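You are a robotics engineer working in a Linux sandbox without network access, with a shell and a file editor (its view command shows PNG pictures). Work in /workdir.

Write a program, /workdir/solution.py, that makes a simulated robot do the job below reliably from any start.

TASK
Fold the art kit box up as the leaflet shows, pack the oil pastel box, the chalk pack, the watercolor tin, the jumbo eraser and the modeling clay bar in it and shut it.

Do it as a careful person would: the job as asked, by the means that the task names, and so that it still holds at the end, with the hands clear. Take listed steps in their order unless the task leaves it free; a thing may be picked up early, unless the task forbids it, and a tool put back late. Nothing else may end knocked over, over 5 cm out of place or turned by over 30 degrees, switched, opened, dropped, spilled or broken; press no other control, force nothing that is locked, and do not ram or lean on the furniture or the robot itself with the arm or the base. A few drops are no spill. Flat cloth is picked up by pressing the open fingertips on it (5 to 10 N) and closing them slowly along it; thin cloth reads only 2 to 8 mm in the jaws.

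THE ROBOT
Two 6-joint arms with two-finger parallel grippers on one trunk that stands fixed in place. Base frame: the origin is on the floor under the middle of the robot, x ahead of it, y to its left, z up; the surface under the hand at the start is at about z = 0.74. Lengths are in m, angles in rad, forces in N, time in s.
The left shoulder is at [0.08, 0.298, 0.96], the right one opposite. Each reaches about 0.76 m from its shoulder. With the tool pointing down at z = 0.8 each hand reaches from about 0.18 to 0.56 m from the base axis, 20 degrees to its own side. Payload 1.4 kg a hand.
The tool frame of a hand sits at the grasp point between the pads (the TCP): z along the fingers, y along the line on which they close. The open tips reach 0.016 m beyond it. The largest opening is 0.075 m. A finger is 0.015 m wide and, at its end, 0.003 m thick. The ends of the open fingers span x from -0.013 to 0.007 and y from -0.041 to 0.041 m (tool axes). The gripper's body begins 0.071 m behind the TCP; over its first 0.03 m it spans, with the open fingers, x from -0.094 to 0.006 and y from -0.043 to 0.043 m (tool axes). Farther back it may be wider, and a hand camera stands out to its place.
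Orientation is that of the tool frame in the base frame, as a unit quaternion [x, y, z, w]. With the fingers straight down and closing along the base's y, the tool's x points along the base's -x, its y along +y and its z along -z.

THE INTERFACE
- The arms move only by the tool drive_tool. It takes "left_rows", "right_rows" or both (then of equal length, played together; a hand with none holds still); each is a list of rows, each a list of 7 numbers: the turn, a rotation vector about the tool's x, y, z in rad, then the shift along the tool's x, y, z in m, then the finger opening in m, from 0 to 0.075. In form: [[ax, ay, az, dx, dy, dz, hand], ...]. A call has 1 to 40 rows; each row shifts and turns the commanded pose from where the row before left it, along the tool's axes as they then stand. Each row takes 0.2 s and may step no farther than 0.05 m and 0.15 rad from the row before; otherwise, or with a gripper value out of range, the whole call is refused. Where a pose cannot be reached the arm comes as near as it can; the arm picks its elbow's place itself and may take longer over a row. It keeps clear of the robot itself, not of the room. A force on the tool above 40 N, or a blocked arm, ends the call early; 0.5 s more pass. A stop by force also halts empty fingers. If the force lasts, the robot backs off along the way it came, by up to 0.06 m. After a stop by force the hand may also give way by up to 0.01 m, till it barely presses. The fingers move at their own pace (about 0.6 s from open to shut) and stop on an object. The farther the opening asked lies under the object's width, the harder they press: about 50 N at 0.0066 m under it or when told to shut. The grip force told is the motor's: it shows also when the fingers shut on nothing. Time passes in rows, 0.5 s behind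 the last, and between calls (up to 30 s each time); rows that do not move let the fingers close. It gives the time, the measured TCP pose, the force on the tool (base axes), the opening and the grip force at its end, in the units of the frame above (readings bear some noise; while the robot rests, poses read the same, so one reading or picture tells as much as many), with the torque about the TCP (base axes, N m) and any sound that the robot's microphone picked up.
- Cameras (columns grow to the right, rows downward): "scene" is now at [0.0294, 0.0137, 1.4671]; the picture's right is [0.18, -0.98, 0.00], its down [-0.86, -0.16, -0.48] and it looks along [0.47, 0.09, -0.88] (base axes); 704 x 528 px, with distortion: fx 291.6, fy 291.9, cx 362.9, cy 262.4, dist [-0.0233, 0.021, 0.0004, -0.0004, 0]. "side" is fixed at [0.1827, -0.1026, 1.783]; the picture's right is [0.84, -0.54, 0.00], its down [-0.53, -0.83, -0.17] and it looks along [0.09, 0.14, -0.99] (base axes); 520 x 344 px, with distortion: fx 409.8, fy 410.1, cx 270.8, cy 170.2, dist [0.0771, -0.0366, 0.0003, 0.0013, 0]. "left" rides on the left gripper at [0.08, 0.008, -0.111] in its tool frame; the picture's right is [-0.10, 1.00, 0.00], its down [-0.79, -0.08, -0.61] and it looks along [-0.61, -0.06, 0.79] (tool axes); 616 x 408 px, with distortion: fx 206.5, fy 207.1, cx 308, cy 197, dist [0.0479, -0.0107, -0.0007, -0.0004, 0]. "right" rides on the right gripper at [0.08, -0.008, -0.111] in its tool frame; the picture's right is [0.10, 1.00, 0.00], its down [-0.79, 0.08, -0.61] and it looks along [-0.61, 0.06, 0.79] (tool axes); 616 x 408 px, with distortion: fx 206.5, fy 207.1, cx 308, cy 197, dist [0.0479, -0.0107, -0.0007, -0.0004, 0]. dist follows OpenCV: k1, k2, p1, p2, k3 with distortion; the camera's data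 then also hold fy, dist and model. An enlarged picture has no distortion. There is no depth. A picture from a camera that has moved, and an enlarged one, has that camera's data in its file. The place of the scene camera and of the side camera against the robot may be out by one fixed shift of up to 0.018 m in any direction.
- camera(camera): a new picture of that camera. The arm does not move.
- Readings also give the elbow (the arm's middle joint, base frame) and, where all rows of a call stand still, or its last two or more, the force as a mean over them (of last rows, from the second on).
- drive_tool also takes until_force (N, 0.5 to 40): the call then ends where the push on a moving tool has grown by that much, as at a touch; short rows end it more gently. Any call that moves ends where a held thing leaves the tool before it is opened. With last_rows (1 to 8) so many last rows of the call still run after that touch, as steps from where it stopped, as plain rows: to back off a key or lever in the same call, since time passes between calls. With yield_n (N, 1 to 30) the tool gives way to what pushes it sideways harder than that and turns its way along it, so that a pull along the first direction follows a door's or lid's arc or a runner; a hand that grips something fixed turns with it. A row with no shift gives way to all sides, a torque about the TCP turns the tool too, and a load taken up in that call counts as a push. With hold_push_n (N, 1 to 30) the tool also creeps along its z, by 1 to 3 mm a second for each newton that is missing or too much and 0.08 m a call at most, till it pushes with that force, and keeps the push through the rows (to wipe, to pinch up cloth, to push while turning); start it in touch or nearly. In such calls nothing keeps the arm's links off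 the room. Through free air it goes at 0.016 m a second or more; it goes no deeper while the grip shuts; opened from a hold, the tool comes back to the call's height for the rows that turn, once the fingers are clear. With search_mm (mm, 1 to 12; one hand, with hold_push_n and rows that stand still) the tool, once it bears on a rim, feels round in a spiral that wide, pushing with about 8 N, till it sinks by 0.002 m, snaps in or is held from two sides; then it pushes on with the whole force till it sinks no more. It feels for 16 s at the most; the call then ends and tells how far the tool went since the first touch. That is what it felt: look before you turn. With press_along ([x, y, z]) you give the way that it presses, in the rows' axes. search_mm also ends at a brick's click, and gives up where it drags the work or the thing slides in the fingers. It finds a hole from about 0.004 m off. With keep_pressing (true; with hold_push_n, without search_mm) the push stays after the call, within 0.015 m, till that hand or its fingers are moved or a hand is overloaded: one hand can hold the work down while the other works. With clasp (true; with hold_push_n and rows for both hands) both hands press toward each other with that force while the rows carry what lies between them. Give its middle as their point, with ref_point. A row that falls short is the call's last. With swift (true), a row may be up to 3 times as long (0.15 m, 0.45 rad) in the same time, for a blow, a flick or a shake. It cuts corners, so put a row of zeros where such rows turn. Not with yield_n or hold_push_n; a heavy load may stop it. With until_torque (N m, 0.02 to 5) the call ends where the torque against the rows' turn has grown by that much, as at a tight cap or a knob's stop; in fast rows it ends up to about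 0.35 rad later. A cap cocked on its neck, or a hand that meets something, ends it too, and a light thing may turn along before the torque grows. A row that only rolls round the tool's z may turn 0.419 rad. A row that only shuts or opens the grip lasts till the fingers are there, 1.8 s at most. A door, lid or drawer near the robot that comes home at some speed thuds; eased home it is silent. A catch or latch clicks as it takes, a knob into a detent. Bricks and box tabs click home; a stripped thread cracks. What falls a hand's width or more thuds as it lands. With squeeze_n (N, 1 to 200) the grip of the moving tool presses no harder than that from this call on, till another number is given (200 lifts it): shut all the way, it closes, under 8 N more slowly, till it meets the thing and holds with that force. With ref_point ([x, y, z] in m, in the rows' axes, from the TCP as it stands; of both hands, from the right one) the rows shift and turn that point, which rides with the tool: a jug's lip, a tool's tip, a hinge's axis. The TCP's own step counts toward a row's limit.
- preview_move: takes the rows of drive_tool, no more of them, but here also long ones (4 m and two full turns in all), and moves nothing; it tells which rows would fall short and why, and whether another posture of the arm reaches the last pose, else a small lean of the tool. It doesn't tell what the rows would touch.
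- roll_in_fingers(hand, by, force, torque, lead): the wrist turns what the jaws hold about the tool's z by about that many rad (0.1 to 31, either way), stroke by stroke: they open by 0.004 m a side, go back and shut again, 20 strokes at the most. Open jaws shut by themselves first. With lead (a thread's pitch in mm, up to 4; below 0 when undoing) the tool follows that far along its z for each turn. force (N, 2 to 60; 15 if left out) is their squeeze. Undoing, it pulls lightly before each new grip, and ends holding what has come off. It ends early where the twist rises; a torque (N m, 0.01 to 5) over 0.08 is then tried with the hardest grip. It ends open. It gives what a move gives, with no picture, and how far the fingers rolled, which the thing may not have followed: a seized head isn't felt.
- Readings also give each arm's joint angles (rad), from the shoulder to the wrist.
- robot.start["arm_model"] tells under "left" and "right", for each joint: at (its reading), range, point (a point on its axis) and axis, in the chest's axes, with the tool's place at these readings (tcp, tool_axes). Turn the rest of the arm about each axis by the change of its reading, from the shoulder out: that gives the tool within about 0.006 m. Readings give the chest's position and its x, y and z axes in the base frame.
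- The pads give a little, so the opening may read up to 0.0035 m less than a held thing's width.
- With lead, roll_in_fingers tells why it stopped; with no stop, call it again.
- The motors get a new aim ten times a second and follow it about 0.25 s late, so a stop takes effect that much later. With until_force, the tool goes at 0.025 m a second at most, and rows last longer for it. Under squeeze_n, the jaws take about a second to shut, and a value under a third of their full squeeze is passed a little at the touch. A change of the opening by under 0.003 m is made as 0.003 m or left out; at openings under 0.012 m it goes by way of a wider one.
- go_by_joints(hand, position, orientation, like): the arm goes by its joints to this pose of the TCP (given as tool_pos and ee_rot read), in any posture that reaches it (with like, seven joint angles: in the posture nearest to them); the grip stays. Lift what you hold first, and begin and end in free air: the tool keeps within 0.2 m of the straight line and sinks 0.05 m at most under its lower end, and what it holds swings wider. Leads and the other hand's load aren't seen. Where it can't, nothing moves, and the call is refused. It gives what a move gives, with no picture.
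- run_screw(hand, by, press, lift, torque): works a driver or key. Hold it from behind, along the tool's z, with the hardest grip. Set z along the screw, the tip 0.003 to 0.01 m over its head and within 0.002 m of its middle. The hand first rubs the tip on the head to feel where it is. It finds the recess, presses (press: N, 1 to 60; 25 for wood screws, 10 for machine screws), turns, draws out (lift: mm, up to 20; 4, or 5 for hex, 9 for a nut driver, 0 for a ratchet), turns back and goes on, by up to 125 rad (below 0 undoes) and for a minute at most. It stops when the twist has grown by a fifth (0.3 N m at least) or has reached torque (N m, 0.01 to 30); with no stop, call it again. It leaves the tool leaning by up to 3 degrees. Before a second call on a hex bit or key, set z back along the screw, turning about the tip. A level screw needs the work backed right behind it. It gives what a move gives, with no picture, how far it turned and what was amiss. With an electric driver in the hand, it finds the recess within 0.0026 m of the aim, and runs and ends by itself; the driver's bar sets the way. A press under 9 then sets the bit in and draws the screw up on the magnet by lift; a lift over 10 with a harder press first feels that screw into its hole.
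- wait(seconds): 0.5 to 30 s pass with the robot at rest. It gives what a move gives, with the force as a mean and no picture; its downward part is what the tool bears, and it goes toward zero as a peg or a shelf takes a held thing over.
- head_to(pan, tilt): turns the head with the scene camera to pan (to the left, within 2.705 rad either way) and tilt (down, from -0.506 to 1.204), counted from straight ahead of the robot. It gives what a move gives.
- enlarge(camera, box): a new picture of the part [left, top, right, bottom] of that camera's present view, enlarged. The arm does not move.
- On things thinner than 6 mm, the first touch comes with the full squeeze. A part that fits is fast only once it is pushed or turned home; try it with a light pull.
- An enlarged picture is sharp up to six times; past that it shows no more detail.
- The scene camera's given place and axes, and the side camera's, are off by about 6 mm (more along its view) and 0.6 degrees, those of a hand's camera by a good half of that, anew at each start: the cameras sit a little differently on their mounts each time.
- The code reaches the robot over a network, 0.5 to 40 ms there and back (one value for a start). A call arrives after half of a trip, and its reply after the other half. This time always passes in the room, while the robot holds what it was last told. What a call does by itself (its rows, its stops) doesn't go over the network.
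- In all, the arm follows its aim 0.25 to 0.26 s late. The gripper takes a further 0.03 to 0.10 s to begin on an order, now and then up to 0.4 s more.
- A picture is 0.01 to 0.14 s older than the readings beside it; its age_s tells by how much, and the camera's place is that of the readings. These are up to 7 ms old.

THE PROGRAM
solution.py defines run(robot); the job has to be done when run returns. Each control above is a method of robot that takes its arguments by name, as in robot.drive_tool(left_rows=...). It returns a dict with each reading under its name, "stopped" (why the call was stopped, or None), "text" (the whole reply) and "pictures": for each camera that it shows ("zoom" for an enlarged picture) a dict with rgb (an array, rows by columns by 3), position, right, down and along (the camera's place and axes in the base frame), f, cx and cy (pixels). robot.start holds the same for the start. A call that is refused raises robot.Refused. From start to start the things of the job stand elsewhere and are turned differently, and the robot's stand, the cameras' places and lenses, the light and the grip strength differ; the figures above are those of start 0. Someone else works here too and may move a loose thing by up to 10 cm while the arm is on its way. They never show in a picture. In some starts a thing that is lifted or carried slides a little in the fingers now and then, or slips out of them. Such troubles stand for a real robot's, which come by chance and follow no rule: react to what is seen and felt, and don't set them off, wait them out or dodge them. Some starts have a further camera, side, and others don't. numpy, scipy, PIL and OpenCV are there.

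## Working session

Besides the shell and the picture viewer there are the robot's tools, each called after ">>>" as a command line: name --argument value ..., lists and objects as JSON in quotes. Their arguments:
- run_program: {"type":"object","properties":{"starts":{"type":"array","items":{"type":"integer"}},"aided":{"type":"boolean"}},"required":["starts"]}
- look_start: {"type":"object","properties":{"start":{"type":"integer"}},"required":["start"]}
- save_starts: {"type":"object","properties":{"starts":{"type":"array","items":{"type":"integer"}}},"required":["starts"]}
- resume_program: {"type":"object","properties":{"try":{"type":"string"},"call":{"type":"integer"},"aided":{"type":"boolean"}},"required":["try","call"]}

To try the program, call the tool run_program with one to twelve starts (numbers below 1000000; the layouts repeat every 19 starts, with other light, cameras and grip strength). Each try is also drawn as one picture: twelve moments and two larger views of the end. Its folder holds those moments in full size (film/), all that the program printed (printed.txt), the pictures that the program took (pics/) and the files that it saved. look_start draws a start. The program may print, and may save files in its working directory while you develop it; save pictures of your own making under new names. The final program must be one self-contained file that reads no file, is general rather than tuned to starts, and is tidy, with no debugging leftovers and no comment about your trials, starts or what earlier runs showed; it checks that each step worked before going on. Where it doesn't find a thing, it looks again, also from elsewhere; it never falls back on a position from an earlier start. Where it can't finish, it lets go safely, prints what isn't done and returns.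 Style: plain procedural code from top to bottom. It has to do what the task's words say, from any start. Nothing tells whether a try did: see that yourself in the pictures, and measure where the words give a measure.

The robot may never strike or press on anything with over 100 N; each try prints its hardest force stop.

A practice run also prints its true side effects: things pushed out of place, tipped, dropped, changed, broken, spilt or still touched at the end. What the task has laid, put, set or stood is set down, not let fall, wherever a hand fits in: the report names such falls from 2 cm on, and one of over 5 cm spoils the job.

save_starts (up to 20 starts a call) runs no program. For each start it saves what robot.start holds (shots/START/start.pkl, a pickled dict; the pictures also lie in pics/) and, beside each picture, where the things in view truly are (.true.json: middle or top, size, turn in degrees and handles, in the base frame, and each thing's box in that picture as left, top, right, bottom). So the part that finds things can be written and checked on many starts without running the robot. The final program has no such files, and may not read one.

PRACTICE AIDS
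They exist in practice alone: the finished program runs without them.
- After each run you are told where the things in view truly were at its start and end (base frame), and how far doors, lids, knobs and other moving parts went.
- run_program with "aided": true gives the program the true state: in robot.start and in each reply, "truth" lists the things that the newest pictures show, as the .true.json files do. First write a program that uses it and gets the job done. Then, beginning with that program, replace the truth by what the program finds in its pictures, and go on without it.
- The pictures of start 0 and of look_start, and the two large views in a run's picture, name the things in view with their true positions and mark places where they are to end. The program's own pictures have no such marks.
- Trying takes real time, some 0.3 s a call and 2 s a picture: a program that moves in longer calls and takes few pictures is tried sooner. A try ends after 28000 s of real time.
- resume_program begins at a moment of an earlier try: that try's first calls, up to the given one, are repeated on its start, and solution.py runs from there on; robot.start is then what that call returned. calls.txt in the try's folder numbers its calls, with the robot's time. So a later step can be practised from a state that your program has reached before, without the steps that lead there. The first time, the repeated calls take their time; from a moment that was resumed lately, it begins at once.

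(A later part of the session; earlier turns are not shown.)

```bash
cd /workdir/src; cat e_fold.py
```

```text
# ---------------------------------------------------------------- folding

def pad(point, out, along, lean, slant, yaw=0, w=75, force=(0, 0, 0), other=(0, 0, 0)):
    """The pad of the finger on the side `out` at a point. The tool's x lies about along `along`;
    the wrist leans by `lean` toward `out` and by `slant` toward `along`."""
    out, along = swing(yaw, out, along), swing(yaw, along, -out)
    down = swing(slant, -Z, -along)
    R = axes(swing(lean, down, -out), swing(slant, along, -Z))
    return stop(point, R, w, force, np.sign(R[:, 1] @ out), other)


def press_on(hand, spot, R, force):
    """Set the shut fingers gently on a spot and lean on it."""
    spot = spot + S['floor'][hand] * Z
    move(hand, *[stop(spot + z * Z, R) for z in (9, 6.5, 4, 1.5, -1)], stop(spot, R, force=force))
    return lambda f: stop(spot, R, force=f)


def plan_stroke(after, ways, spots, force, step=30, sweeps=()):
    """Of these ways (cost, hand, stops) take the best, while the other hand holds the box on one of the spots.
    `after` holds the angles that the creases should keep."""
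    cost, hand, stops, spot, R, gap = choose(ways, spots, force, box_cloud(*[S['angles'] | a for a in ({}, *sweeps)]))
    return dict(cost=cost, hand=hand, stops=stops, spot=spot, R=R, force=force, step=step, after=after)


def make_stroke(hand, stops, spot, R, force, step, **_):
    holder = OTHER[hand]
    print('plan', round(_['cost'], 2), hand, ints(in_box(carry(stops['near'][0]['T'], TIP))), (S['box'][:3, :3].T @ stops['near'][0]['T'][:3, [0, 2]]).T.round(2).tolist(), spot, R[:, [0, 2]].T.round(2).tolist())
    travel({hand: stops['near'][0], holder: stop(spot + 12 * Z, R)})
    hold = press_on(holder, spot, R, force * Z)
    if 'land' in stops:
        move(hand, *stops['land'], step=3)
    if 'feel' in stops:
        move(hand, *stops['feel'], rest=1); st('feel', [hand])
        off = np.clip(fingertip(hand)[2] - S['floor'][hand], -8, 8)
        S['floor'][hand] += off / 2
        stops = {stage: [dict(p, T=raised(p, off)['T']) for p in path] for stage, path in stops.items()}
    go({hand: stops['push'], holder: [hold(force * Z), hold(force)]}, step); st('push')
    move(hand, *stops['fold'], step=step); st('fold')
    if 'seat' in stops:
        for p in stops['seat']:
            move(hand, p, step=8, rest=3); st('seat')
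    go({hand: stops['leave'], holder: [hold(force * [0.5, 0.5, 1]), hold(force * Z)]})
    move(holder, hold(0 * Z), raised(hold(0 * Z), 10)); st('off')


def lift_ways(out, hinge, length, places, radial, tangential, top):
    """Ways to catch the edge of a flat panel with the tip of a pad and bend it up by `top` degrees."""
    def stops(hand, along, place, slant):
        def at(angle, force=(0, 0, 0), off=0, up=0):
            point = (hinge + off) * out + place * np.cross(Z, out) + length * swing(angle, out)
            return pad(point + (up + S['floor'][hand]) * Z, out, along, 6, slant, 12 * np.sign(slant), 75, force)

        def pushing(angle, share=1):
            return at(angle, share * (min(0.2 + angle / 18, 1) * tangential * swing(angle + 90, out)
                                      - radial * swing(angle, out)))

        return dict(near=[at(0, off=9, up=12)], land=[at(0, off=9, up=-1.5)], feel=[at(0, -5 * Z, off=9)],
                    push=[at(0, -2 * Z, off=3, up=-1), at(0, -2 * Z - radial * out, up=-1)],
                    fold=[pushing(a) for a in np.linspace(0, top, 8)[1:]],
                    leave=[pushing(0.7 * top, 0.4), at(top / 2), at(top / 2, off=10)])

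    return [(abs(slant - 4) / 25 + abs(place) / 100, hand, stops(hand, s * np.cross(Z, out), place, slant))
            for hand in HANDS for s in (1, -1) for place in places for slant in (8, 15, -8)]


def side_stops(hand, out, along, v, slant, now):
    """A pad catches the edge of a side wall, which stands at `now` degrees, and presses it nearly flat on the floor."""
    edge = 52.6
    height = edge * np.sin(np.radians(now))
    depth = min(height, 12)

    def at(angle, force=(0, 0, 0), off=0, up=0, w=75):
        radius = edge - (depth + 2) * (angle > 90)
        point = (SIDE_U + off) * out + v * V + radius * swing(angle, out) - depth * (angle <= 90) * Z
        return pad(point + (up + S['floor'][hand]) * Z, out, along, 6, slant, 12 * np.sign(slant), w, force)

    def pushing(angle, radial, tangential):
        force = tangential * swing(angle + 90, out) - radial * swing(angle, out)
        return at(angle, force, up=2 * (angle > 90), w=np.interp(angle, [75, 120], [75, 34]))

    down = 2 * Z * (height <= depth)
    return dict(near=[at(now, off=9, up=12)], land=[at(now, off=9, up=-1.5)],
                push=[at(now, -down, off=3, up=-1), at(now, -down / 2 - 5 * out, up=-1)],
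                fold=[pushing(a, np.clip(5 / np.tan(np.radians(a)), 1.5, 8), min(1 + (a - now) / 4, 5.3))
                      for a in np.r_[now + 8:124:12]]
                + [pushing(133, 2, 6.5), pushing(141, 3, 11), pushing(149, 3, 15)] + [pushing(156, 3, 17)] * 8,
                leave=[pushing(135, 1, 5), pushing(110, 0, 2), at(80, w=40), at(80, off=12, up=5, w=40)])


def floor_spots(out, depths, widths=(-30, 0, 30)):
    """Spots on the box's floor, so far toward `out`; the farther, the better."""
    return [(*(d * out + w * np.cross(Z, out) + CARD * Z), (max(depths) - d) / 200 + abs(w) / 100)
            for d in depths for w in widths]


def plan_side(side):
    out, now = U if side == 'far' else -U, S['angles'][side]
    if now < 6:
        return plan_stroke({side: 14}, lift_ways(out, SIDE_U, 52.6, (-35, 0, 35), 9.5, 5.5, 42),
                           floor_spots(out, (-20, 5, 30)), 5.5 * out - 18 * Z)
    ways = [(abs(slant - 4) / 25 + abs(v) / 100, hand, side_stops(hand, out, along, v, slant, now))
            for hand in HANDS for along in (V, -V) for v in (-35, 0, 35) for slant in (8, 16, 24, -8, -16)]
    return plan_stroke({side: 86}, ways, floor_spots(out, (-70, -45, -20)), 3 * out - 14 * Z)


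def ear_stops(out, end, along, lean, slant, roll):
    """The outer finger sweeps the ear in, the inner one takes over, and both pinch it against its wall."""
    R = axes(swing(lean, swing(slant, -Z, -along), -out), swing(roll, swing(slant, along, -Z), out))
    middle = 103 + 12 * np.tan(np.radians(lean))
    lead = 5 + 20 * np.tan(np.radians(45 - slant)) if along @ end > 0 else 6

    def at(u, v, z, w, push=0, angle=0):
        return stop(u * out + (v + lead) * end + z * Z, R, w, push * swing(angle, -out, -end))

    return dict(near=[at(126, 126, 65, 70)], push=[at(126, 126, 20, 70), at(100, 128, 18, 60)],
                fold=[at(84, 130, 18, 56, 1), at(68, 126, 18, 46, 1.2, 25), at(56, 112, 20, 38, 1.2, 55),
                      at(50, 82, 24, 38, 1.2, 90), at(54, 112, 24, 42), at(62, 140, 24, 50), at(118, 140, 26, 66),
                      at(116, 116, 28, 70, 1, 60), at(113, 92, 32, 72, 1.5, 80),
                      at(112, 75, 32, 68, 1.5, 90), at(middle, 58, 31, 55, 1.2, 90),
                      at(middle, 48, 30, 35, 0.6, 90)] + [at(middle, 48, 30, 17)] * 3,
                leave=[at(middle, 58, 30, 55), at(111, 80, 32, 70), at(112, 102, 34, 72), at(112, 106, 78, 72)])


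def plan_ear(ear):
    out, end = U if 'far' in ear else -U, V if 'front' in ear else -V
    ways = [(max(5 - lean, 0) / 10 + max(lean - 5, 0) / 20 + abs(roll) / 25 + abs(tilt - (30 if s > 0 else 10)) / 20, hand,
             ear_stops(out, end, s * end, lean, s * tilt, roll))
            for hand in HANDS for s in (1, -1) for lean in (0, -8, 8, -16, 16) for tilt in (25, 15, 35, 5, -5)
            for roll in (0, -15, 15)]
    spots = [(*(u * out + v * end + CARD * Z), np.hypot(u, v) / 150) for u in (-50, 0) for v in (-50, -10)]
    return plan_stroke({ear: 83}, ways, spots, -12 * Z, 15)


def inner_wall(u, front, top, inner, radius):
    """A point on the inner wall, so far from its crease."""
    return (u * U + FRONT_V * V + CARD / 2 * Z + WALL * swing(front, V) + 6.4 * swing(front + top, V)
            + radius * swing(front + top + inner, V))


def crease_stops(hand, along, u, slant):
    """A pad on the edge of the inner wall buckles the crease at the top of the front wall, which stays low."""
    now = [S['angles'][name] for name in ('front', 'top', 'inner')]
    height = inner_wall(u, *now, 50.2)[2] - CARD / 2
    depth = min(height, 12)

    def at(front, top, inner, force=(0, 0), off=0, up=0):
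        past = front + top + inner > 90
        point = inner_wall(u, front, top, inner, 50.2 - depth * past) - (depth + CARD / 2) * (not past) * Z
        return pad(point + off * V + (up + S['floor'][hand]) * Z, V, along, 4, slant, 12 * np.sign(slant), 75, [0, *force])

    down = -2 * (height <= depth)
    folds = [(14, 8, 7, (-5, 1.5)), (22, 13, 12, (-7, -0.5)), (25, 28, 13, (-7, -2)), (26, 45, 13, (-5.5, -2)),
             (27, 62, 12, (-4.5, -1.5)), (27, 82, 11, (-4.2, -2)), (24, 98, 11, (-3.8, -3.2)),
             (20, 110, 11, (-3.3, -4.3))]
    return dict(near=[at(*now, off=9, up=12)], land=[at(*now, off=9, up=-1.5)],
                push=[at(*now, (0, down), 3, -1), at(*now, (-4, down / 2), 0, -1)],
                fold=[at(*fold) for fold in folds if sum(fold[:3]) > sum(now) + 5],
                leave=[at(18, 75, 8, (-2, 0)), at(10, 48, 2, off=8), at(10, 48, 2, off=12, up=25)])


def raise_stops(hand, along, u, slant):
    """A pad against the creased top of the front wall stands that wall up."""
    now = [S['angles'][name] for name in ('front', 'top', 'inner')]
    outside = max(inner_wall(u, *now, r)[1] for r in (0, 53)) + 10

    def at(v, z, force=(0, 0, 0)):
        return pad([u, v, z + S['floor'][hand]], V, along, 5, slant, 0, 75, force)

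    def pushing(angle, inward):
        _, v, z = inner_wall(u, angle, 0, 0, -6.4)
        return at(v + 1.5 + 15 / np.tan(np.radians(angle)) * (angle > 85), max(z - 17, 3), max(2 - angle / 30, 0) * Z - inward * V)

    first = max(now[0] + 8, 22)
    low = max(WALL * np.sin(np.radians(first)) - 15.5, 3)
    return dict(near=[at(outside, 45)], push=[at(outside, low), at(outside - 15, low, -V)],
                fold=[pushing(first, 5), pushing(first, 9), pushing(first, 9)]
                + [pushing(a, np.interp(a, [40, 70], [9, 6.5])) for a in np.linspace(first, 82, 7)[1:]],
                leave=[pushing(62, 3), pushing(45, 0), at(146, 40), at(150, 100)])


def roll_stops(hand, along, u, slant):
    """The outer finger stands the front wall up and backs it; the inner one takes the inner wall over and down."""
    def at(v, z, lean, w, push=0, other=(0, 0), down=0):
        return pad([u, v, z + S['floor'][hand]], V, along, lean, slant, 0, w, [0, -push, -down], [0, *other])

    free = at(105, 27, 0, 34)
    return dict(near=[at(180, 58, 50, 54)], push=[at(180, 33, 50, 54), at(164, 33, 50, 54)],
                fold=[at(135, 32, 50, 54, 0, (-1.5, -0.3)), at(110, 31, 50, 54, 0, (-2, -1.5)),
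                      at(93, 29, 51, 54, 5, (-1.5, -1.5)), at(93, 29, 41, 53, 4, (-0.5, -4)),
                      at(93, 28, 31, 52, 2.5, (0, -6.5)), at(93, 27, 18, 47, 3, (3, -8.5)),
                      at(93, 26, 3, 38, 7, (5, -8)), at(100, 25, -14, 34, 9, (7.5, -7)),
                      at(99, 25, -14, 22, 9, (8, -7)), at(94, 25, -12, 8, 1, down=8), at(94, 25, -12, 8, 1, down=8)],
                seat=[at(97, 25, -17, 12, 1, down=10), at(100, 26, -21, 15, 1, down=12), at(103, 27, -25, 18, 1, down=14), at(105, 27, -25, 22, 1, down=14), at(106, 27, -25, 26, 1, down=8)],
                leave=[at(107, 27, -15, 32), free, raised(free, 55), raised(free, 90)])


def plan_front(_):
    def ways(stops, slants):
        return [(abs(slant) / 20 + abs(u) / 60, hand, stops(hand, along, u, slant))
                for hand in HANDS for along in (U, -U) for u in (-25, 0, 25) for slant in slants]

    front, top = S['angles']['front'], S['angles']['top']
    if front + top / 2 < 4:
        return plan_stroke(dict(front=10, top=4, inner=3), lift_ways(V, FRONT_V, 109.7, (-25, 0, 25), 6, 3, 42),
                           floor_spots(V, (-20, 5, 30)), 3 * V - 18 * Z)
    if top < 25:
        return plan_stroke(dict(front=10, top=50, inner=3), ways(crease_stops, (8, 16, -9, -17)),
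                           floor_spots(V, (-50, -25, 0)), 3.5 * V - 18 * Z, 15)
    if front < 30:
        return plan_stroke(dict(front=43, top=55, inner=3), ways(raise_stops, (0, 10, -10, 20, -20)),
                           floor_spots(V, (-60, -40, -20)), 3 * V - 18 * Z, 15)
    return plan_stroke(dict(front=90, top=82, inner=97), ways(roll_stops, (0, 10, -10, 20, -20)),
                       floor_spots(V, (-65, -45)), 2 * V - 18 * Z, 15)


def on_panel(name, point, **angles):
    """Where a point (u, v) of the flat blank has gone, with these creases at other angles than now."""
    return carry(panel_frames(S['angles'] | angles)[name], [*point, CARD / 2])


def lid_stops(hand, along, u, slant, lean):
    """A pad goes under the edge of the lid's flap and stands the back wall up, and the lid with it."""
    def at(back, lid, force=0, off=0, depth=28):
        angle = back + lid
        leaning = np.interp(angle, [20, 90], [lean, 15])
        edge = on_panel('flap', (u, -361.7), back=back, lid=lid)
        point = edge - depth * swing(max(angle, 90 - leaning), -V) - (1.5 + off) * swing(leaning, V)
        point[2] = max(point[2], 10) + S['floor'][hand]
        return pad(point, -V, along, leaning, slant, 0, np.interp(back, [60, 85], [75, 45]), force * swing(angle + 90, -V))

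    back, lid = S['angles']['back'], S['angles']['lid']
    return dict(near=[at(back, lid, off=22, depth=-20)], push=[at(back, lid, off=22), at(back, lid, off=5)],
                fold=[at(b, max(lid + 4, 16), 1.2) for b in np.linspace(back + 8, 91, 9)],
                leave=[at(80, lid + 4, 0.8), at(60, lid, 0.3), at(48, lid, off=15), at(48, lid, off=15, depth=-25)])


def behind_lid(u, back, lid, along_lid, off=0):
    """A point behind the lid's outer face, so far from its hinge."""
    return on_panel('lid', (u, -144.8 - along_lid), back=back, lid=lid) - (1.5 + off) * swing(back + lid + 90, -V)


def back_stops(hand, along, u, slant, lean):
    """The shut fingers push the lid upright, go down behind it and press the back wall home."""
    def at(point, leaning=lean, push=0):
        return pad(point + S['floor'][hand] * Z, -V, along, leaning, slant, 0, 0, push * V)

    now = S['angles']['back'], S['angles']['lid']
    return dict(near=[at(behind_lid(u, *now, 240, 30))], push=[at(behind_lid(u, *now, 195, 30)), at(behind_lid(u, *now, 190, 10))],
                fold=[at(behind_lid(u, b, a, d), push=0.6) for b, a, d in ((38, 37, 190), (48, 48, 185), (52, 44, 140), (54, 42, 95))]
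                + [at(np.array([u, v, z]), a, f) for v, z, a, f in ((-132, 80, 33, 1), (-135, 30, 25, 1), (-115, 33, 35, 3),
                                                                  (-100, 38, lean, 5.5))] + [at(np.array([u, -93, 40]), push=8.5)] * 25,
                leave=[at(np.array([u, v, z]), push=f) for v, z, f in ((-110, 36, 4), (-150, 36, 0), (-200, 60, 0), (-240, 130, 0))])


def plan_back(_):
    spots, back, lid = floor_spots(-V, (-55, -35, -10, 20)), S['angles']['back'], S['angles']['lid']
    if on_panel('flap', (0, -361.7))[2] < 18:
        return plan_stroke(dict(back=4, lid=5), lift_ways(-V, FRONT_V, 270, (-40, 0, 40), 4, 1.3, 36), spots, -2 * V - 16 * Z)
    if back + lid < 38:
        ways = [(abs(slant) / 20 + abs(u) / 100 + (50 - lean) / 20, hand, lid_stops(hand, along, u, slant, lean))
                for hand in HANDS for along in (U, -U) for u in (-40, 0, 40) for slant in (0, 12, -12, 24, -24)
                for lean in (50, 40, 30)]
        return plan_stroke(dict(back=26, lid=27), ways, spots, -1.5 * V - 16 * Z, sweeps=[dict(back=91, lid=a) for a in (0, 16)])
    ways = [(abs(slant) / 20 + abs(u) / 60 + abs(45 - lean) / 10, hand, back_stops(hand, along, u, slant, lean))
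            for hand in HANDS for along in (U, -U) for u in (-30, 0, 30) for slant in (0, 12, -12, 24, -24)
            for lean in (45, 38)]
    return plan_stroke(dict(back=42, lid=27), ways, spots, -3 * V - 20 * Z, sweeps=[dict(back=91, lid=a) for a in (0, 22)])


def lid_axes(**angles):
    """The direction from the lid's hinge to its flap, and the normal of its inner face."""
    frame = panel_frames(S['angles'] | angles)['lid']
    return -frame[:3, 1], frame[:3, 2]


def wing_bend_stops(side, tilt, facing, first, last):
    """The jaws take a wing by its top corner and turn it about its crease."""
    out, (up, inward) = U if side == 'far' else -U, lid_axes()
    root = on_panel('lid', (107 * out[0], -276 + tilt / 4))

    def at(tool, wing, w, back=0):
        along = swing(tool, out, inward)
        R = axes(-swing(tilt, up, along), facing * swing(tilt, along, -up))
        return stop(root + (27 - tilt / 15) * swing(wing, out, inward) - back * R[:, 2], R, w)

    now = S['angles'][side + ' wing']
    first = max(first, now)
    return dict(near=[at(first, now, 50, 50)], push=[at(first, now, 50), at(first, now, 50)],
                fold=[at(first, (first + now) / 2, 20)] + [at(first, first, 0)] * 3
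                + [at(a, a, 0) for a in np.linspace(first, last, 9)[1:]] + [at(last, last, 0)] * 10,
                leave=[at(a, a, 0) for a in np.linspace(last, 70, 4)] + [at(70, 70, 36)] * 2 + [at(70, 70, 36, 55)])


def wing_press_stops(side, tilt, facing):
    """One finger goes behind the lid; the other pushes the wing over and presses it flat against the lid."""
    out, (up, inward) = U if side == 'far' else -U, lid_axes()
    root = on_panel('lid', (107 * out[0], -279 + tilt / 4))
    R = axes(-swing(tilt, up, out), facing * swing(tilt, out, -up))

    def at(beyond, over, w, push=0, lift=0):
        return stop(root + (beyond + 6) * out + over * inward + lift * up, R, w, -push * out, np.sign(R[:, 1] @ inward))

    return dict(near=[at(38, 30, 52, lift=45)], push=[at(38, 30, 52), at(20, 30, 52)],
                fold=[at(0, 32, 46, 2.8), at(-14, 30, 36, 5.5), at(-24, 24, 26, 5), at(-28, 12, 12, 2)] + [at(-28, 5, 0)] * 15,
                leave=[at(-26, 25, 30), at(-10, 48, 60), at(10, 55, 70), at(25, 55, 70, lift=45)])


def flap_stops(along, u, slant, low):
    """The jaws take the flap and turn it about its crease, while the lid leans back to `low` degrees."""
    back, lid, now = (S['angles'][name] for name in ('back', 'lid', 'flap'))

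    def at(flap, w, away=0):
        give = max(back + lid - low, 0) * np.clip((flap - now) / 55, 0, 1) / 2
        angles = dict(back=back - give, lid=lid - give, flap=flap)
        frame = panel_frames(S['angles'] | angles)['flap']
        R = axes(swing(slant, frame[:3, 1], -along), swing(slant, along, frame[:3, 1]))
        return stop(on_panel('flap', (u, -339), **angles) - away * R[:, 2], R, w)

    return dict(near=[at(now, 60, 50)], push=[at(now, 60), at(now, 60)],
                fold=[at(now, 0)] * 4 + [at(a, 0) for a in np.linspace(now, 118, 7)[1:]] + [at(118, 0)] * 12,
                leave=[at(85, 0), at(58, 0), at(58, 50), at(58, 50), at(58, 50, 50)])


def plan_wing(wing):
    side, spots = wing.split()[0], floor_spots(-V, (-10, 20, 50), (-50, 0, 50))
    if S['angles'][wing] < 55:
        ways = [(first / 60 + (130 - last) / 20, hand, wing_bend_stops(side, tilt, facing, first, last))
                for hand in HANDS for tilt, facing in ((0, -1), (15, -1), (30, -1), (45, 1), (60, 1))
                for first in (0, 20, 40) for last in (130, 120)]
        return plan_stroke({wing: 70}, ways, spots, -20 * Z, 20)
    ways = [(0, hand, wing_press_stops(side, tilt, facing))
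            for hand in HANDS for tilt, facing in ((0, -1), (15, -1), (30, -1), (35, 1), (45, 1), (60, 1))]
    return plan_stroke({wing: 100}, ways, spots, (2 if side == 'far' else -2) * U - 20 * Z, 20)


def plan_flap(_):
    ways = [(abs(slant) / 20 + abs(u) / 50 + (low - 20) / 20, hand, flap_stops(along, u, slant, low))
            for hand in HANDS for along in (U, -U) for u in (-40, 0, 40) for slant in (0, 15, -15) for low in (50, 35, 20)]
    tops = [(*SUPPLIES[name]['slot'], CARD + SUPPLIES[name]['size'][2], 0) for name in S['packed'] if SUPPLIES[name]['squeeze'] > 10]
    return plan_stroke(dict(back=12, lid=24, flap=62), ways, tops or floor_spots(-V, (-50, -20, 10), (-50, 0, 50)), -(9 if tops else 12) * Z, 20)


def shut_stops(hand, along, u, slant):
    """The upper finger bears on the lid near its hinge, which keeps the back wall up; the lower one ends behind that wall."""
    def at(back, lid, along_lid, push=0, off=0, lean=45, backing=0):
        point = behind_lid(u, back, lid, along_lid, off + 3) + S['floor'][hand] * Z
        return pad(point, V, along, -lean, slant, 0, 52, push * swing(back + lid + 90, -V), backing * V)

    back, lid = S['angles']['back'], S['angles']['lid']
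    return dict(near=[at(back, lid, 235, off=25)], push=[at(back, lid, 175, off=25), at(back, lid, 170, off=5)],
                fold=[at(b, a, d, f) for b, a, d, f in ((30, 35, 165, 0.4), (48, 47, 160, 0.6), (52, 44, 100, 0.8), (58, 42, 40, 2),
                                                        (74, 44, 40, 3), (90, 48, 40, 4.2), (90, 58, 40, 5))],
                back=[at(90, 58, 40, 3, backing=2), at(90, 58, 40, 3, backing=4), at(90, 60, 40, 4, backing=7),
                      at(90, 69, 40, 6.5, lean=41, backing=7), at(90, 80, 40, 7.5, lean=36, backing=7)], down=[at(90, 90, 40, 8, lean=25)],
                leave=[at(90, 90, 40, 0, lean=25), at(90, 90, 40, off=50, lean=25)])


def tuck_stops(hand, along, u, slant):
    """A fingertip backs the front wall, then pushes the flap in behind it and presses the lid down."""
    def at(point, force=(0, 0, 0), lean=48):
        return pad(np.add(point, S['floor'][hand] * Z), V, along, lean, slant, 0, 0, force)

    def on_flap(lid, flap, push=0, off=0):
        outward = -swing(180 + lid + flap, -V)
        point = on_panel('flap', (u, -317.5 - 28), back=90, lid=lid, flap=flap) + (3 + off) * outward
        return at(point, -push * outward)

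    now = S['angles']['flap']
    return dict(near=[at([u, 115, 70])], back=[at([u, 115, 35]), at([u, 97, 35]), at([u, 95, 35], -1.5 * V)],
                over=[at([u, 140, 45]), at([u, 155, 100]), at([u, 130, 160]), on_flap(60, now, off=12)],
                fold=[on_flap(60, now + 10, 2), on_flap(60, 85, 5.5), on_flap(61, 104, 7), on_flap(70, 106, 7), on_flap(80, 106, 7)],
                off=[on_flap(80, 100, 4), at([u, 105, 72]), at([u, 105, 115], lean=30), at([u, 65, 115], lean=20)],
                press=[at([u, 65, 85], lean=20), at([u, 65, 60], -4 * Z, 20), at([u, 65, 56], -7 * Z, 20)],
                leave=[at([u, 65, 58], lean=20), at([u, 65, 120], lean=20)])


def plan_shut(_):
    options = [(abs(slant) / 20 + abs(u) / 40, along, u, slant) for along in (U, -U) for u in (-20, 0, 20) for slant in (0, 12, -12, 24, -24)]
    right, left = (reachable([(cost, hand, stops(hand, *rest)) for cost, *rest in options])[0]
                   for hand, stops in (('right', shut_stops), ('left', tuck_stops)))
    return dict(cost=right[0] + left[0], right=right[2], left=left[2], after=dict(back=89, lid=92, flap=87))


def shut(right, left, **_):
    for w in (right, left): print('plan', ints(in_box(carry(w['fold'][0]['T'], TIP))), (S['box'][:3, :3].T @ w['fold'][0]['T'][:3, [0, 2]]).T.round(2).tolist())
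    travel({'right': right['near'][0], 'left': left['near'][0]})
    go({'right': right['push'], 'left': left['back']}, 15); st('push')
    move('right', *right['fold'], step=15, rest=2); st('lid')
    move('left', *left['over']); st('over')
    for p, q in zip(left['fold'], right['back']):
        go({'left': [p], 'right': [q]}, 8, rest=2); st('tuck')
    go({'left': left['off'], 'right': right['down']}, 12); st('off')
    move('left', *left['press'], step=5, rest=15); st('press')
    go({'left': left['leave'], 'right': right['leave']}, 15); st('leave')
```

```bash
cd /workdir/src; cat f_pack.py g_main.py z_dev.py x8.py
```

```text
# ---------------------------------------------------------------- sliding things over the table

def drag(spots, shift, push):
    """Press the shut fingers on one of these spots and draw what lies under them along by `shift` (box frame)."""
    ways, cloud = [], box_cloud(S['angles'])
    for hand in HANDS:
        options = holds(hand, spots, -push * Z, cloud)
        for k in range(0, len(options['cost']), len(options['cost']) // 120 + 1):
            spot, R = options['spot'][k] + S['floor'][hand] * Z, options['R'][k]
            pull = push * (0.4 * unit(shift) - Z)
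            ways.append((options['cost'][k], hand, dict(
                near=[stop(spot + 14 * Z, R)], land=[stop(spot + z * Z, R) for z in (9, 6.5, 4, 1.5, -1)],
                pull=[stop(spot, R, force=-push * Z), stop(spot, R, force=pull), stop(spot + shift, R, force=pull)],
                leave=[stop(spot + shift, R, force=-push * Z), stop(spot + shift, R), stop(spot + shift + 15 * Z, R)])))
    _, hand, way, _ = reachable(ways)[0]
    print('plan drag', hand, ints(in_box(carry(way['near'][0]['T'], TIP))), ints(shift), (S['box'][:3, :3].T @ way['near'][0]['T'][:3, [0, 2]]).T.round(2).tolist())
    travel({hand: way['near'][0], OTHER[hand]: parked(OTHER[hand])})
    move(hand, *way['land'], *way['pull'], *way['leave'], step=8); st('dragged', [hand])


def carry_box(goal):
    """Take the box by a side wall and slide it to this place."""
    shifts = [between(S['box'], goal, t) @ np.linalg.inv(S['box']) for t in np.linspace(0, 1.08, 6)]

    def stops(hand, side, along, v, slant):
        point = on_panel(side, ((SIDE_U + 29) * (1 if side == 'far' else -1), v)) + S['floor'][hand] * Z
        grip = stop(point, axes(swing(slant, -Z, -along), swing(slant, along, -Z)))
        way = [dict(grip, T=shift @ grip['T']) for shift in shifts]
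        return dict(near=[raised(grip, 45, 40)], take=[raised(grip, 0, 40)] + [grip] * 4, slide=way,
                    leave=[raised(way[-1], 0, 30)] * 3 + [raised(way[-1], 45, 30)])

    _, hand, way, _ = reachable([(abs(slant - 10) / 20 + abs(v) / 40, hand, stops(hand, side, along, v, slant))
                                 for side in ('far', 'near') if S['angles'][side] > 70 for hand in HANDS
                                 for along in (V, -V) for v in (-20, 0, 20) for slant in (-10, 0, 10, 20, 30)])[0]
    print('plan carry', hand, ints(in_box(carry(way['near'][0]['T'], TIP))))
    travel({hand: way['near'][0], OTHER[hand]: parked(OTHER[hand])})
    move(hand, *way['take'], *way['slide'], *way['leave'], step=15); st('left')


def has_wall():
    return max(S['angles']['far'], S['angles']['near']) > 70


def move_box(goal):
    if has_wall():
        carry_box(goal)
    else:
        drag([(u, v, CARD, np.hypot(u, v + 70) / 80) for u in (-40, 0) for v in (-70, -30, 10)], in_box(goal[:3, 3]), 8)
    S['box'] = goal


def place_costs(places, best):
    """How unfit these places (x, y, degrees) are for the box: off the best one, or too near the other things."""
    boxes = pose(turn(2, np.radians(places[:, 2])), places * [1, 1, 0] + TABLE * Z)
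    rim = carry(frames_for(angle_row())[RIM_PANEL], RIM)[::3]
    points = carry(boxes[:, None], rim / 1000)
    costs = np.linalg.norm((places - best) / [0.025, 0.04, 10], axis=1) + 200 * np.maximum(0.015 - leaflet_gap(points).min(1), 0)
    if S['supplies']:
        mat = np.concatenate([carry(T, grid(span(0.07, 0.02), span(0.02, 0.02), [0])) for T in S['supplies'].values()])
        gaps = cKDTree(mat[:, :2]).query(points[:, rim[:, 2] < 40, :2], distance_upper_bound=0.05)[0].min(1)
        costs += 200 * np.maximum((0.03 if S['angles']['top'] < 25 else 0.015) - gaps, 0)
    return boxes, costs


def best_plan(planner, names, best):
    """The plan for folding one of these creases, and the place where the box should lie for it."""
    here = S['box']
    now = np.array([*here[:2, 3], np.degrees(np.arctan2(here[1, 0], here[0, 0]))])
    places = np.r_[[now], grid(np.arange(max(0.33, S['first x'] - 0.09), 0.47, 0.0125), np.arange(-0.26, -0.06, 0.02),
                               np.arange(-36, 13, 4.) if has_wall() else now[2:])]
    boxes, costs = place_costs(places, best)
    costs[1:] += 1.5 if has_wall() else 5
    found, tried = (np.inf,), []
    for k in np.argsort(costs):
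        if costs[k] + 1.5 > found[0] or len(tried) == 10:
            break
        if k == 0 or all(np.abs((places[k] - other) / [0.02, 0.03, 7]).max() > 1 for other in tried):
            tried.append(places[k])
            S['box'] = boxes[k]
            for name in names:
                with suppress(Trouble):
                    plan = planner(name)
                    found = min(found, (costs[k] + plan['cost'], plan, boxes[k] if k else None), key=lambda f: f[0])
                    if plan['cost'] < 2.5:
                        break
    S['box'] = here
    if len(found) == 1:
        raise Trouble('no posture found')
    return found[1:]


# ---------------------------------------------------------------- packing

MAT = 5.0
# Length, width and height; range of hue and of saturation; the squeeze that it takes; its place and way in the box.
SUPPLIES = {
    'chalk pack': dict(size=(85, 44, 21), hue=(105, 175), saturation=(0.25, 1), squeeze=12, slot=(38, -15), way=U),
    'watercolor tin': dict(size=(100, 40, 17), hue=(205, 240), saturation=(0.36, 1), squeeze=12, slot=(36, 38), way=U),
    'modeling clay bar': dict(size=(75, 28, 20), hue=(16, 60), saturation=(0.45, 1), squeeze=6, slot=(22, -62), way=U),
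    'oil pastel box': dict(size=(90, 50, 18), hue=(250, 320), saturation=(0.3, 1), squeeze=12, slot=(-58, -28), way=V),
    'jumbo eraser': dict(size=(62, 26, 18), hue=(318, 374), saturation=(0.13, 0.72), squeeze=6, slot=(-56, 45), way=U)}


def spot_supply(view, name, around, reach):
    """The pose (x along its length) of the patch of this thing's colour and size near a point of the room, or None."""
    thing, step = SUPPLIES[name], reach / 160
    length, width, height = np.array(thing['size']) / 1000
    middle = np.array([*around[:2], TABLE + MAT / 1000 + height / 2])
    spots = pixels(view, middle + grid(span(reach, step), span(reach, step), [0]).reshape(321, 321, 3), view['eye'])
    rgb = cv2.remap(view['rgb'], (spots - 0.5).astype(np.float32), None, cv2.INTER_LINEAR)
    hue, saturation, value = cv2.split(cv2.cvtColor((rgb / S['white'][view['camera']]).astype(np.float32), cv2.COLOR_RGB2HSV))
    mask = (((hue - thing['hue'][0]) % 360 < np.ptp(thing['hue'])) & (saturation > thing['saturation'][0])
            & (saturation <= thing['saturation'][1]) & (value * saturation > 18)).astype(np.uint8)
    for operation, size in ((cv2.MORPH_OPEN, 0.002), (cv2.MORPH_CLOSE, 0.01), (cv2.MORPH_OPEN, 0.005)):
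        mask = cv2.morphologyEx(mask, operation, cv2.getStructuringElement(cv2.MORPH_ELLIPSE, (int(size / step) | 1,) * 2))
    found = []
    for outline in cv2.findContours(mask, cv2.RETR_EXTERNAL, cv2.CHAIN_APPROX_SIMPLE)[0]:
        corners = (cv2.boxPoints(cv2.minAreaRect(outline))[:, ::-1] - 160) * step
        short, long = sorted(np.diff(corners[:3], axis=0), key=np.linalg.norm)
        T = pose(turn(2, np.arctan2(long[1], long[0])), middle + [*corners.mean(0), 0])
        sight = carry(np.linalg.inv(T), view['eye'][:3, 3])
        seen = np.array([np.linalg.norm(long), np.linalg.norm(short)]) + step
        sides = height * np.abs(sight[:2] / sight[2])
        misfit = (np.maximum(np.abs(seen - [length, width] - sides / 2) - sides / 2, 0) / [length, width]).sum()
        misfit += 0.5 * max(0.8 - cv2.contourArea(outline) * step ** 2 / seen.prod(), 0)
        if misfit < 0.5:
            found.append((misfit + distance(T, pose(np.eye(3), middle))[0] / 2, T))
    return min(found, key=lambda f: f[0])[1] if found else None


def find_supplies(names, elsewhere):
    """Look for these things with the head's camera and, if need be, with the left hand's from several sides."""
    def search(view, around, reach):
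        for name in set(names) - set(found):
            T = spot_supply(view, name, S['supplies'][name][:3, 3] if name in S['supplies'] else around, reach)
            found.update({} if T is None else {name: T})

    found, around = {}, np.array([0.42, 0.2, TABLE])
    search(take_view('scene', around + grid([-0.27, 0.3], [-0.45, 0.3], [0])), around, 0.32)
    if len(found) >= 2:
        around = np.median([T[:3, 3] for T in found.values()], 0)
    for x in (0.22, 0.4, 0.6) * elsewhere:
        if len(found) < len(names):
            area = grid([x - 0.06, x, x + 0.06], around[1] + span(0.1, 0.05), [TABLE])
            tips = grid([0.25, 0.33, 0.41, 0.49], [around[1], around[1] + 0.08], [TABLE + 0.15])
            travel({'left': view_stops('left', tips, area, 1)[0]})
            search(take_view('left', np.r_[area - 0.06 * (U + V), area + 0.06 * (U + V)]), area.mean(0), 0.2)
    S['supplies'].update(found)
    return found


def lies_in_box(name):
    length, width, _ = SUPPLIES[name]['size']
    corners = in_box(carry(S['supplies'][name], grid([-length, length], [-width, width], [0]) / 2000))
    return np.all(np.abs(corners[:, :2]) < [SIDE_U + 2, FRONT_V + 2])


def packing_stops(hand, name, middle, length, slot, slant, lean):
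    """Take a thing (its middle's place under it, the way of its length) across its width and set it on its slot."""
    width = SUPPLIES[name]['size'][1]

    def at(foot, along, w, up=0, leaning=0, press=0):
        down = swing(leaning, swing(slant, -Z, -along), np.cross(Z, along))
        low = 4 + abs(np.sin(np.radians(leaning))) * width / 2
        return stop(foot + (low + up + S['floor'][hand]) * Z, axes(down, swing(slant, along, -Z)), w, -press * Z)

    place, wide = np.array([*SUPPLIES[name]['slot'], CARD]), min(width + 22, 75)
    over = [at(middle, length, 0, 66), at(place, slot, 0, 66)]
    q = np.linspace(*[joints_for(hand, p['T']) for p in over], 12)[1:-1]
    across = [dict(over[0], T=pose(turn(2, np.arctan2(*T[1::-1, 1]) - np.arctan2(*over[0]['T'][1::-1, 1]))
                                   @ over[0]['T'][:3, :3], [*T[:2, 3], over[0]['T'][2, 3]])) for T in tool_at(hand, q)]
    return dict(near=[at(middle, length, 75, 45, lean)], down=[at(middle, length, wide, 30, lean), at(middle, length, wide, 0, lean)],
                grip=[at(middle, length, 0, 0, lean)], lift=[at(middle, length, 0, 15, lean), over[0]],
                across=across + over[1:], lower=[at(place, slot, 0, 8)], land=[at(place, slot, 0, -2), at(place, slot, 0, -2, press=2)],
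                leave=[at(place, slot, width + 5, -1)] * 4 + [at(place, slot, width + 5, 25), at(place, slot, width + 5, 66)])


def packing_way(name):
    T = np.linalg.inv(S['box']) @ S['supplies'][name]
    middle = T[:3, 3] * [1000, 1000, 0] + MAT * Z
    return reachable([(slant / 30 + abs(lean) / 4 + 2 * (hand == 'right'), hand,
                       packing_stops(hand, name, middle, a * T[:3, 0], b * SUPPLIES[name]['way'], slant, lean))
                      for hand in HANDS for a in (1, -1) for b in (1, -1) for slant in (0, 10, 20, 28)
                      for lean in (0, -7, 7)])[0][1:3]


def pack(name):
    """Go over a thing, look at it closely, take it and set it in the box."""
    hand, way = packing_way(name)
    for _ in range(3):
        if distance(S['aim'][hand]['T'], way['near'][0]['T'])[0] > 0.01:
            travel({hand: way['near'][0], OTHER[hand]: parked(OTHER[hand])})
        before = S['supplies'][name]
        T = spot_supply(take_view(hand, carry(before, grid([-0.08, 0.07], [-0.1, 0.1], [0]))), name, before[:3, 3], 0.13)
        if T is None:
            raise Trouble(f'the {name} is not where it was')
        S['supplies'][name] = T
        print('seen', name, ints(1000 * (T - before)[:2, 3]), item_error(name))
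        hand, way = packing_way(name)
        if np.all(np.array(distance(S['aim'][hand]['T'], way['near'][0]['T'])) < [0.02, 0.25]):
            break
    print('plan', name, hand, (S['box'][:3, :3].T @ way['land'][0]['T'][:3, [0, 2]]).T.round(2).tolist())
    move(hand, *way['near'], *way['down'], step=10); st('down', [hand])
    move(hand, *way['grip'], rest=7, squeeze_n=SUPPLIES[name]['squeeze']); st('grip', [hand])
    if abs(1000 * S['reading'][hand + '_gripper_width'] - SUPPLIES[name]['size'][1]) > 10:
        raise Trouble(f'no hold on the {name}')
    move(hand, *way['lift'], *way['across'], *way['lower'], holding=True, step=20); st('over', [hand])
    move(hand, *way['land'], holding=True, step=3); st('land', [hand])
    if S['reading'][hand + '_gripper_width'] < 0.012:
        raise Trouble(f'the {name} has slipped out')
    move(hand, *way['leave'], step=12, squeeze_n=200)
    S['supplies'][name] = S['box'] @ pose(axes(Z, SUPPLIES[name]['way']), np.array([*SUPPLIES[name]['slot'], CARD]) / 1000)
    S['packed'].add(name)


def draw_in(name):
    """Draw a thing that lies too far off, or too near the stand, toward the middle of the left hand's reach."""
    T = S['supplies'][name]
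    way = T[:3, 1] * np.sign(T[0, 1] * (0.4 - T[0, 3])) @ S['box'][:3, :3]
    top = in_box(T[:3, 3]) * [1, 1, 0] + (MAT + SUPPLIES[name]['size'][2]) * Z
    drag([(*(top + d * SUPPLIES[name]['size'][1] * way), d) for d in (0, 0.25)], 55 * way, 5)


# ---------------------------------------------------------------- the job

FOLDING_PLACE, PACKING_PLACE = (0.405, -0.1, -8), (0.4, -0.09, -28)      # where the arms reach best: x, y, degrees


def fold(least, planner, place, action=make_stroke):
    """Work on these creases till each is seen to keep its least angle."""
    for _ in range(6 + 3 * len(least)):
        names = [name for name in least if S['angles'][name] < least[name]]
        if not names:
            return
        expected = {}
        try:
            plan, goal = best_plan(planner, names, place)
            print('==', S['reading']['time'], names[0], 'move' if goal is not None else plan['after'])
            if goal is None:
                action(**plan)
                expected = plan['after']
            else:
                move_box(goal)
        except Trouble as trouble:
            print('trouble:', trouble)
            let_go()
        look(**expected)
    if any(S['angles'][name] < least[name] for name in least):
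        raise Trouble('could not fold: ' + ', '.join(least))


def pack_supplies():
    """Pack what is not yet in the box, the things within reach first, till all are seen inside."""
    for _ in range(10):
        for name in find_supplies(set(SUPPLIES) - S['packed'], True) | find_supplies(S['packed'], False):
            S['packed'] = S['packed'] | {name} if lies_in_box(name) else S['packed'] - {name}
        loose = [name for name in SUPPLIES if name not in S['packed']]
        print('==', S['reading']['time'], 'loose', loose)
        if not loose:
            return
        try:
            out_of_reach = []
            for name in filter(S['supplies'].__contains__, loose):
                try:
                    packing_way(name)
                except Trouble:
                    out_of_reach.append(name)
                else:
                    pack(name)
            for name in out_of_reach[:1]:
                draw_in(name)
        except Trouble as trouble:
            print('trouble:', trouble)
            let_go()
        look()
    raise Trouble('could not pack: ' + ', '.join(loose))


def job():
    if 'first x' not in S:
        calibrate()
        S['first x'] = S['box'][0, 3]
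        find_supplies(SUPPLIES, False)
    for k, stage in enumerate((
        lambda: fold({'far': 76, 'near': 76}, plan_side, FOLDING_PLACE),
        lambda: fold({'far front': 55, 'near back': 55, 'near front': 55, 'far back': 55}, plan_ear, FOLDING_PLACE),
        lambda: fold({'inner': 80}, plan_front, FOLDING_PLACE),
        lambda: fold({'back': 12}, plan_back, FOLDING_PLACE),
        lambda: fold({'back': 34}, plan_back, PACKING_PLACE),
        lambda: fold({'far wing': 84, 'near wing': 84}, plan_wing, PACKING_PLACE),
        lambda: fold({'flap': 50}, plan_flap, PACKING_PLACE),
        pack_supplies,
        lambda: fold({'lid': 80}, plan_shut, PACKING_PLACE, shut))):
        if k >= S.get('stage', 0):
            S['stage'] = k
            stage()

# ================================================================ DEV ONLY
import pickle, time, copy, base64, zlib
RESUME = None
np.set_printoptions(precision=3, suppress=True, linewidth=200)
LOG = []; _out = []
def print(*a):
    _out.append(' '.join(str(x) for x in a)); open('out.txt', 'w').write('\n'.join(_out) + '\n')
NAMES = {'left side': 'far', 'right side': 'near', 'left front ear': 'far front', 'right front ear': 'near front', 'left back ear': 'far back',
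         'right back ear': 'near back', 'front wall': 'front', 'wall top': 'top', 'inner wall': 'inner', 'back wall': 'back', 'lid': 'lid',
         'left lid wing': 'far wing', 'right lid wing': 'near wing', 'lid flap': 'flap'}
TRUTH = {}; TRUE = {n: 0 for n in NAMES.values()}
def note(name, r, kw):
    for t in r.get('truth') or []:
        n = t['name'].replace('art kit box ', ''); TRUTH[n] = t
        if n in NAMES and not S.get('mock'): TRUE[NAMES[n]] = t['now']
    LOG.append(dict(name=name, kw=kw, told={h: T.copy() for h, T in S.get('told', {}).items()}, r={k: v for k, v in r.items() if k != 'pictures'}))
    odd = [l for l in r.get('text', '').split('\n') if any(w in l for w in ('sound', 'click', 'thud', 'heard', 'out of reach', 'left the tool'))]
    if odd and name != 'start': print('   !', len(LOG) - 1, [l[:150] for l in odd])
_call = call
def snapshot(): return copy.deepcopy({k: v for k, v in S.items() if k not in ('robot', 'reading', 'scene', 'side', 'spy')})
def call(name, **kw):
    LOG[-1]['S'] = snapshot(); LOG[-1]['TRUE'] = dict(TRUE)
    r = _call(name, **kw); note(name, r, kw); return r
VIEWS = []
_take_view = take_view
def take_view(camera, points):
    v = _take_view(camera, points); r = LOG[-1]['r']
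    VIEWS.append(dict({k: x for k, x in v.items() if k not in ('light', 'rgb')}, png=cv2.imencode('.png', v['rgb'])[1], log=len(LOG) - 1))
    return v
def true_box():
    if 'mockbox' in S: return S['mockbox']
    t = TRUTH['art kit box']; a = [np.radians(t['yaw'] - 180)]
    T = {t['name'].replace('art kit box ', ''): t for t in LOG[-1]['r'].get('truth') or []}
    if 'right side' in T: a.append(np.arctan2(-T['right side']['axis'][0], T['right side']['axis'][1]))
    if 'front wall' in T: a.append(np.arctan2(T['front wall']['axis'][1], T['front wall']['axis'][0]))
    return pose(turn(2, np.angle(np.exp(1j * np.array(a)).sum())), [*t['centre'][:2], 0.74])
def true_look(cam='side'):
    call('camera', camera=cam); S['box'] = true_box(); S['angles'] = dict(TRUE)
def felt(h):
    q = joints_for(h, read_pose(h)); tau = STIFFNESS * (joints_for(h, S['told'][h]) - q - LAG * S['slip'][h])
    pts, ax, T = chain(h, q); J = np.cross(ax, carry(T, S['aim'][h]['at']) - pts); W = 1 / (STIFFNESS * LAG)
    return S['box'][:3, :3].T @ np.linalg.lstsq(J * W[:, None], tau * W, rcond=None)[0]
def ints(a): return '[' + ' '.join(f'{x:.0f}' for x in a) + ']'
def st(tag, hands=HANDS):
    r = S['reading']; s = f"{len(LOG)-1} {tag}"
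    for h in hands:
        d = S['aim'][h]; c = in_box(carry(d['T'], d['at']))
        if np.abs(c[:2]).max() < 380 and c[2] < 180 or len(hands) == 1:
            s += f" |{h[0]} {ints(fingertip(h))} e{ints(fingertip(h) - c)} F{ints(felt(h))} w{r[h + '_gripper_width'] * 1000:.0f}"
    T = {t['name'].replace('art kit box ', ''): t for t in LOG[-1]['r'].get('truth') or []}; b = T.get('art kit box')
    if b and hands: s += f" |box {ints(in_box(b['centre']))} {b['yaw'] - 180:.0f} {b['tilt']}"
    seen = S.setdefault('seen', {}); ch = {n: a for n, a in TRUE.items() if abs(a - seen.get(n, 0)) > 0.9}; seen.update(ch)
    print(s, ' '.join(f"{n.replace(' ', '_')}={a:.0f}" for n, a in ch.items()))
def bp():
    P = true_box(); return f"box {P[0,3]:.3f} {P[1,3]:.3f} {np.degrees(np.arctan2(P[1,0], P[0,0])):.0f} " + ' '.join(f"{n.replace(' ', '_')}={a:.0f}" for n, a in TRUE.items() if abs(a) > 0.9)
def resync(h):
    start_from_reading(h); C = S['told'][h]
    call('go_by_joints', hand=h, position=C[:3, 3].tolist(), orientation=Rotation.from_matrix(C[:3, :3]).as_quat().tolist(), like=np.insert(joints_for(h, C), 2, 0).tolist())
def dev_begin(robot):
    note('start', robot.start, {})
    if RESUME:
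        state, true = pickle.loads(zlib.decompress(base64.b64decode(RESUME))); S.update(state, robot=robot); TRUE.update(true); call('wait', seconds=0.5) if 0 else None
        S['reading'] = robot.start if 'left_tool_pos' in robot.start else robot.wait(seconds=0.5)
    else: begin(robot)
def project(p, P):
    d = np.asarray(P, float) - p['position']; z = d @ p['along']; x = d @ p['right'] / z; y = d @ p['down'] / z
    return np.stack([p['cx'] + p['f'] * x, p['cy'] + p.get('fy', p['f']) * y], -1)
def zoom(cam, P=(0, 0, 20), half=0.2):
    p = S.get(cam) if cam == 'side' or cam == 'scene' else None
    p = S[cam] = p or call('camera', camera=cam)['pictures'][cam]; P = in_room(P); u, v = project(p, P)
    w = half * p['f'] / ((P - p['position']) @ p['along']); H, W = p['rgb'].shape[:2]; h = w * H / W
    u = np.clip(u, w, W - w); v = np.clip(v, h, H - h)
    return call('enlarge', camera=cam, box=[int(u - w), int(v - h), int(u + w), int(v + h)])
def run(robot):
    dev_begin(robot)
    try: main()
    except Trouble as e: print('TROUBLE', len(LOG) - 1, e)
    except Exception:
        import traceback; print('CRASH', traceback.format_exc()[-900:])
    save(); print('end t', S['reading']['time'])
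    if TRUTH: print(bp(), where())
def where():
    return {n.split()[-2]: ints(np.array(t['centre'][:2]) * 1000) for n, t in TRUTH.items() if n in SUPPLIES or n in ('art kit box', 'supplies mat')}
def item_error(name):
    if name not in TRUTH: return ''
    t = TRUTH[name]; T = S['supplies'][name]; g = S['box'][:2, 3] - true_box()[:2, 3]
    return f"err {ints(1000 * (T[:2, 3] - t['centre'][:2] - g))} {(np.degrees(np.arctan2(T[1, 0], T[0, 0])) - t['yaw'] + 90) % 180 - 90:.0f}"
_look = look
def look(**expected):
    t0 = time.time(); old = dict(S['angles']); oldbox = S['box']; n = len(VIEWS)
    try: _look(**expected)
    except Trouble:
        if not TRUTH: raise
        print('LOOK FAILED')
    LOOKS.append(dict(views=(n, len(VIEWS)), old=old, expected=expected, oldbox=oldbox, box=S['box'], angles=dict(S['angles']), true=dict(TRUE), truebox=true_box() if TRUTH else None, gauge=S.get('gauge')))
    B = S['box']; s = f"look {len(LOOKS) - 1} @{len(LOG) - 1} m{S['match']:.2f} {B[0,3]:.3f} {B[1,3]:.3f} {np.degrees(np.arctan2(B[1,0], B[0,0])):.0f} "
    s += ' '.join(f"{n.replace(' ', '_')}={a:.0f}" + (f"({TRUE[n]:.0f})" if TRUTH else '') for n, a in S['angles'].items() if n != 'floor' and (abs(a - old[n]) > 5 or n in expected or TRUTH and abs(a - TRUE[n]) > 5))
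    if TRUTH:
        d = np.linalg.inv(S['gauge'] @ true_box()) @ B; s += f" | err {ints(d[:2, 3] * 1000)} {np.degrees(d[1, 0]):.1f}"
        if CRUTCH:
            bad = {n: a for n, a in TRUE.items() if abs(a - S['angles'][n]) > CRUTCH}; S['angles'].update(bad)
            if bad or np.abs(d[:2, 3]).max() > 0.008: s += ' CRUTCH'; S['box'] = S['gauge'] @ true_box()
    print(s)
LOOKS = []; CRUTCH = 0
_calibrate = calibrate
def calibrate():
    _calibrate(); x = S['dev']; print('calibrated t', S['reading']['time'], 'scene', x[3:9].round(1), 'leaflet', S['leaflet'][:2, 3], round(S['leaflet width'], 2), round(np.degrees(S['leaflet'][1, 0])))
    if TRUTH:
        S['gauge'] = S['box'] @ np.linalg.inv(true_box()); print(where(), 'gauge', ints(1000 * (S['box'] - true_box())[:2, 3]))
_find = find_supplies
def find_supplies(names, elsewhere):
    found = _find(names, elsewhere); print('found', len(LOG) - 1, {n.split()[-2]: ints(1000 * T[:2, 3]) + item_error(n) for n, T in found.items()}, 'missing', set(names) - set(found)); return found
def save():
    LOG[-1]['S'] = snapshot(); LOG[-1]['TRUE'] = dict(TRUE)
    for n, x in (('log', LOG), ('views', VIEWS), ('looks', LOOKS)): pickle.dump(x, open(n + '.pkl', 'wb'))
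CRUTCH = 12
def main():
    job()
    call('wait', seconds=30); look()
```

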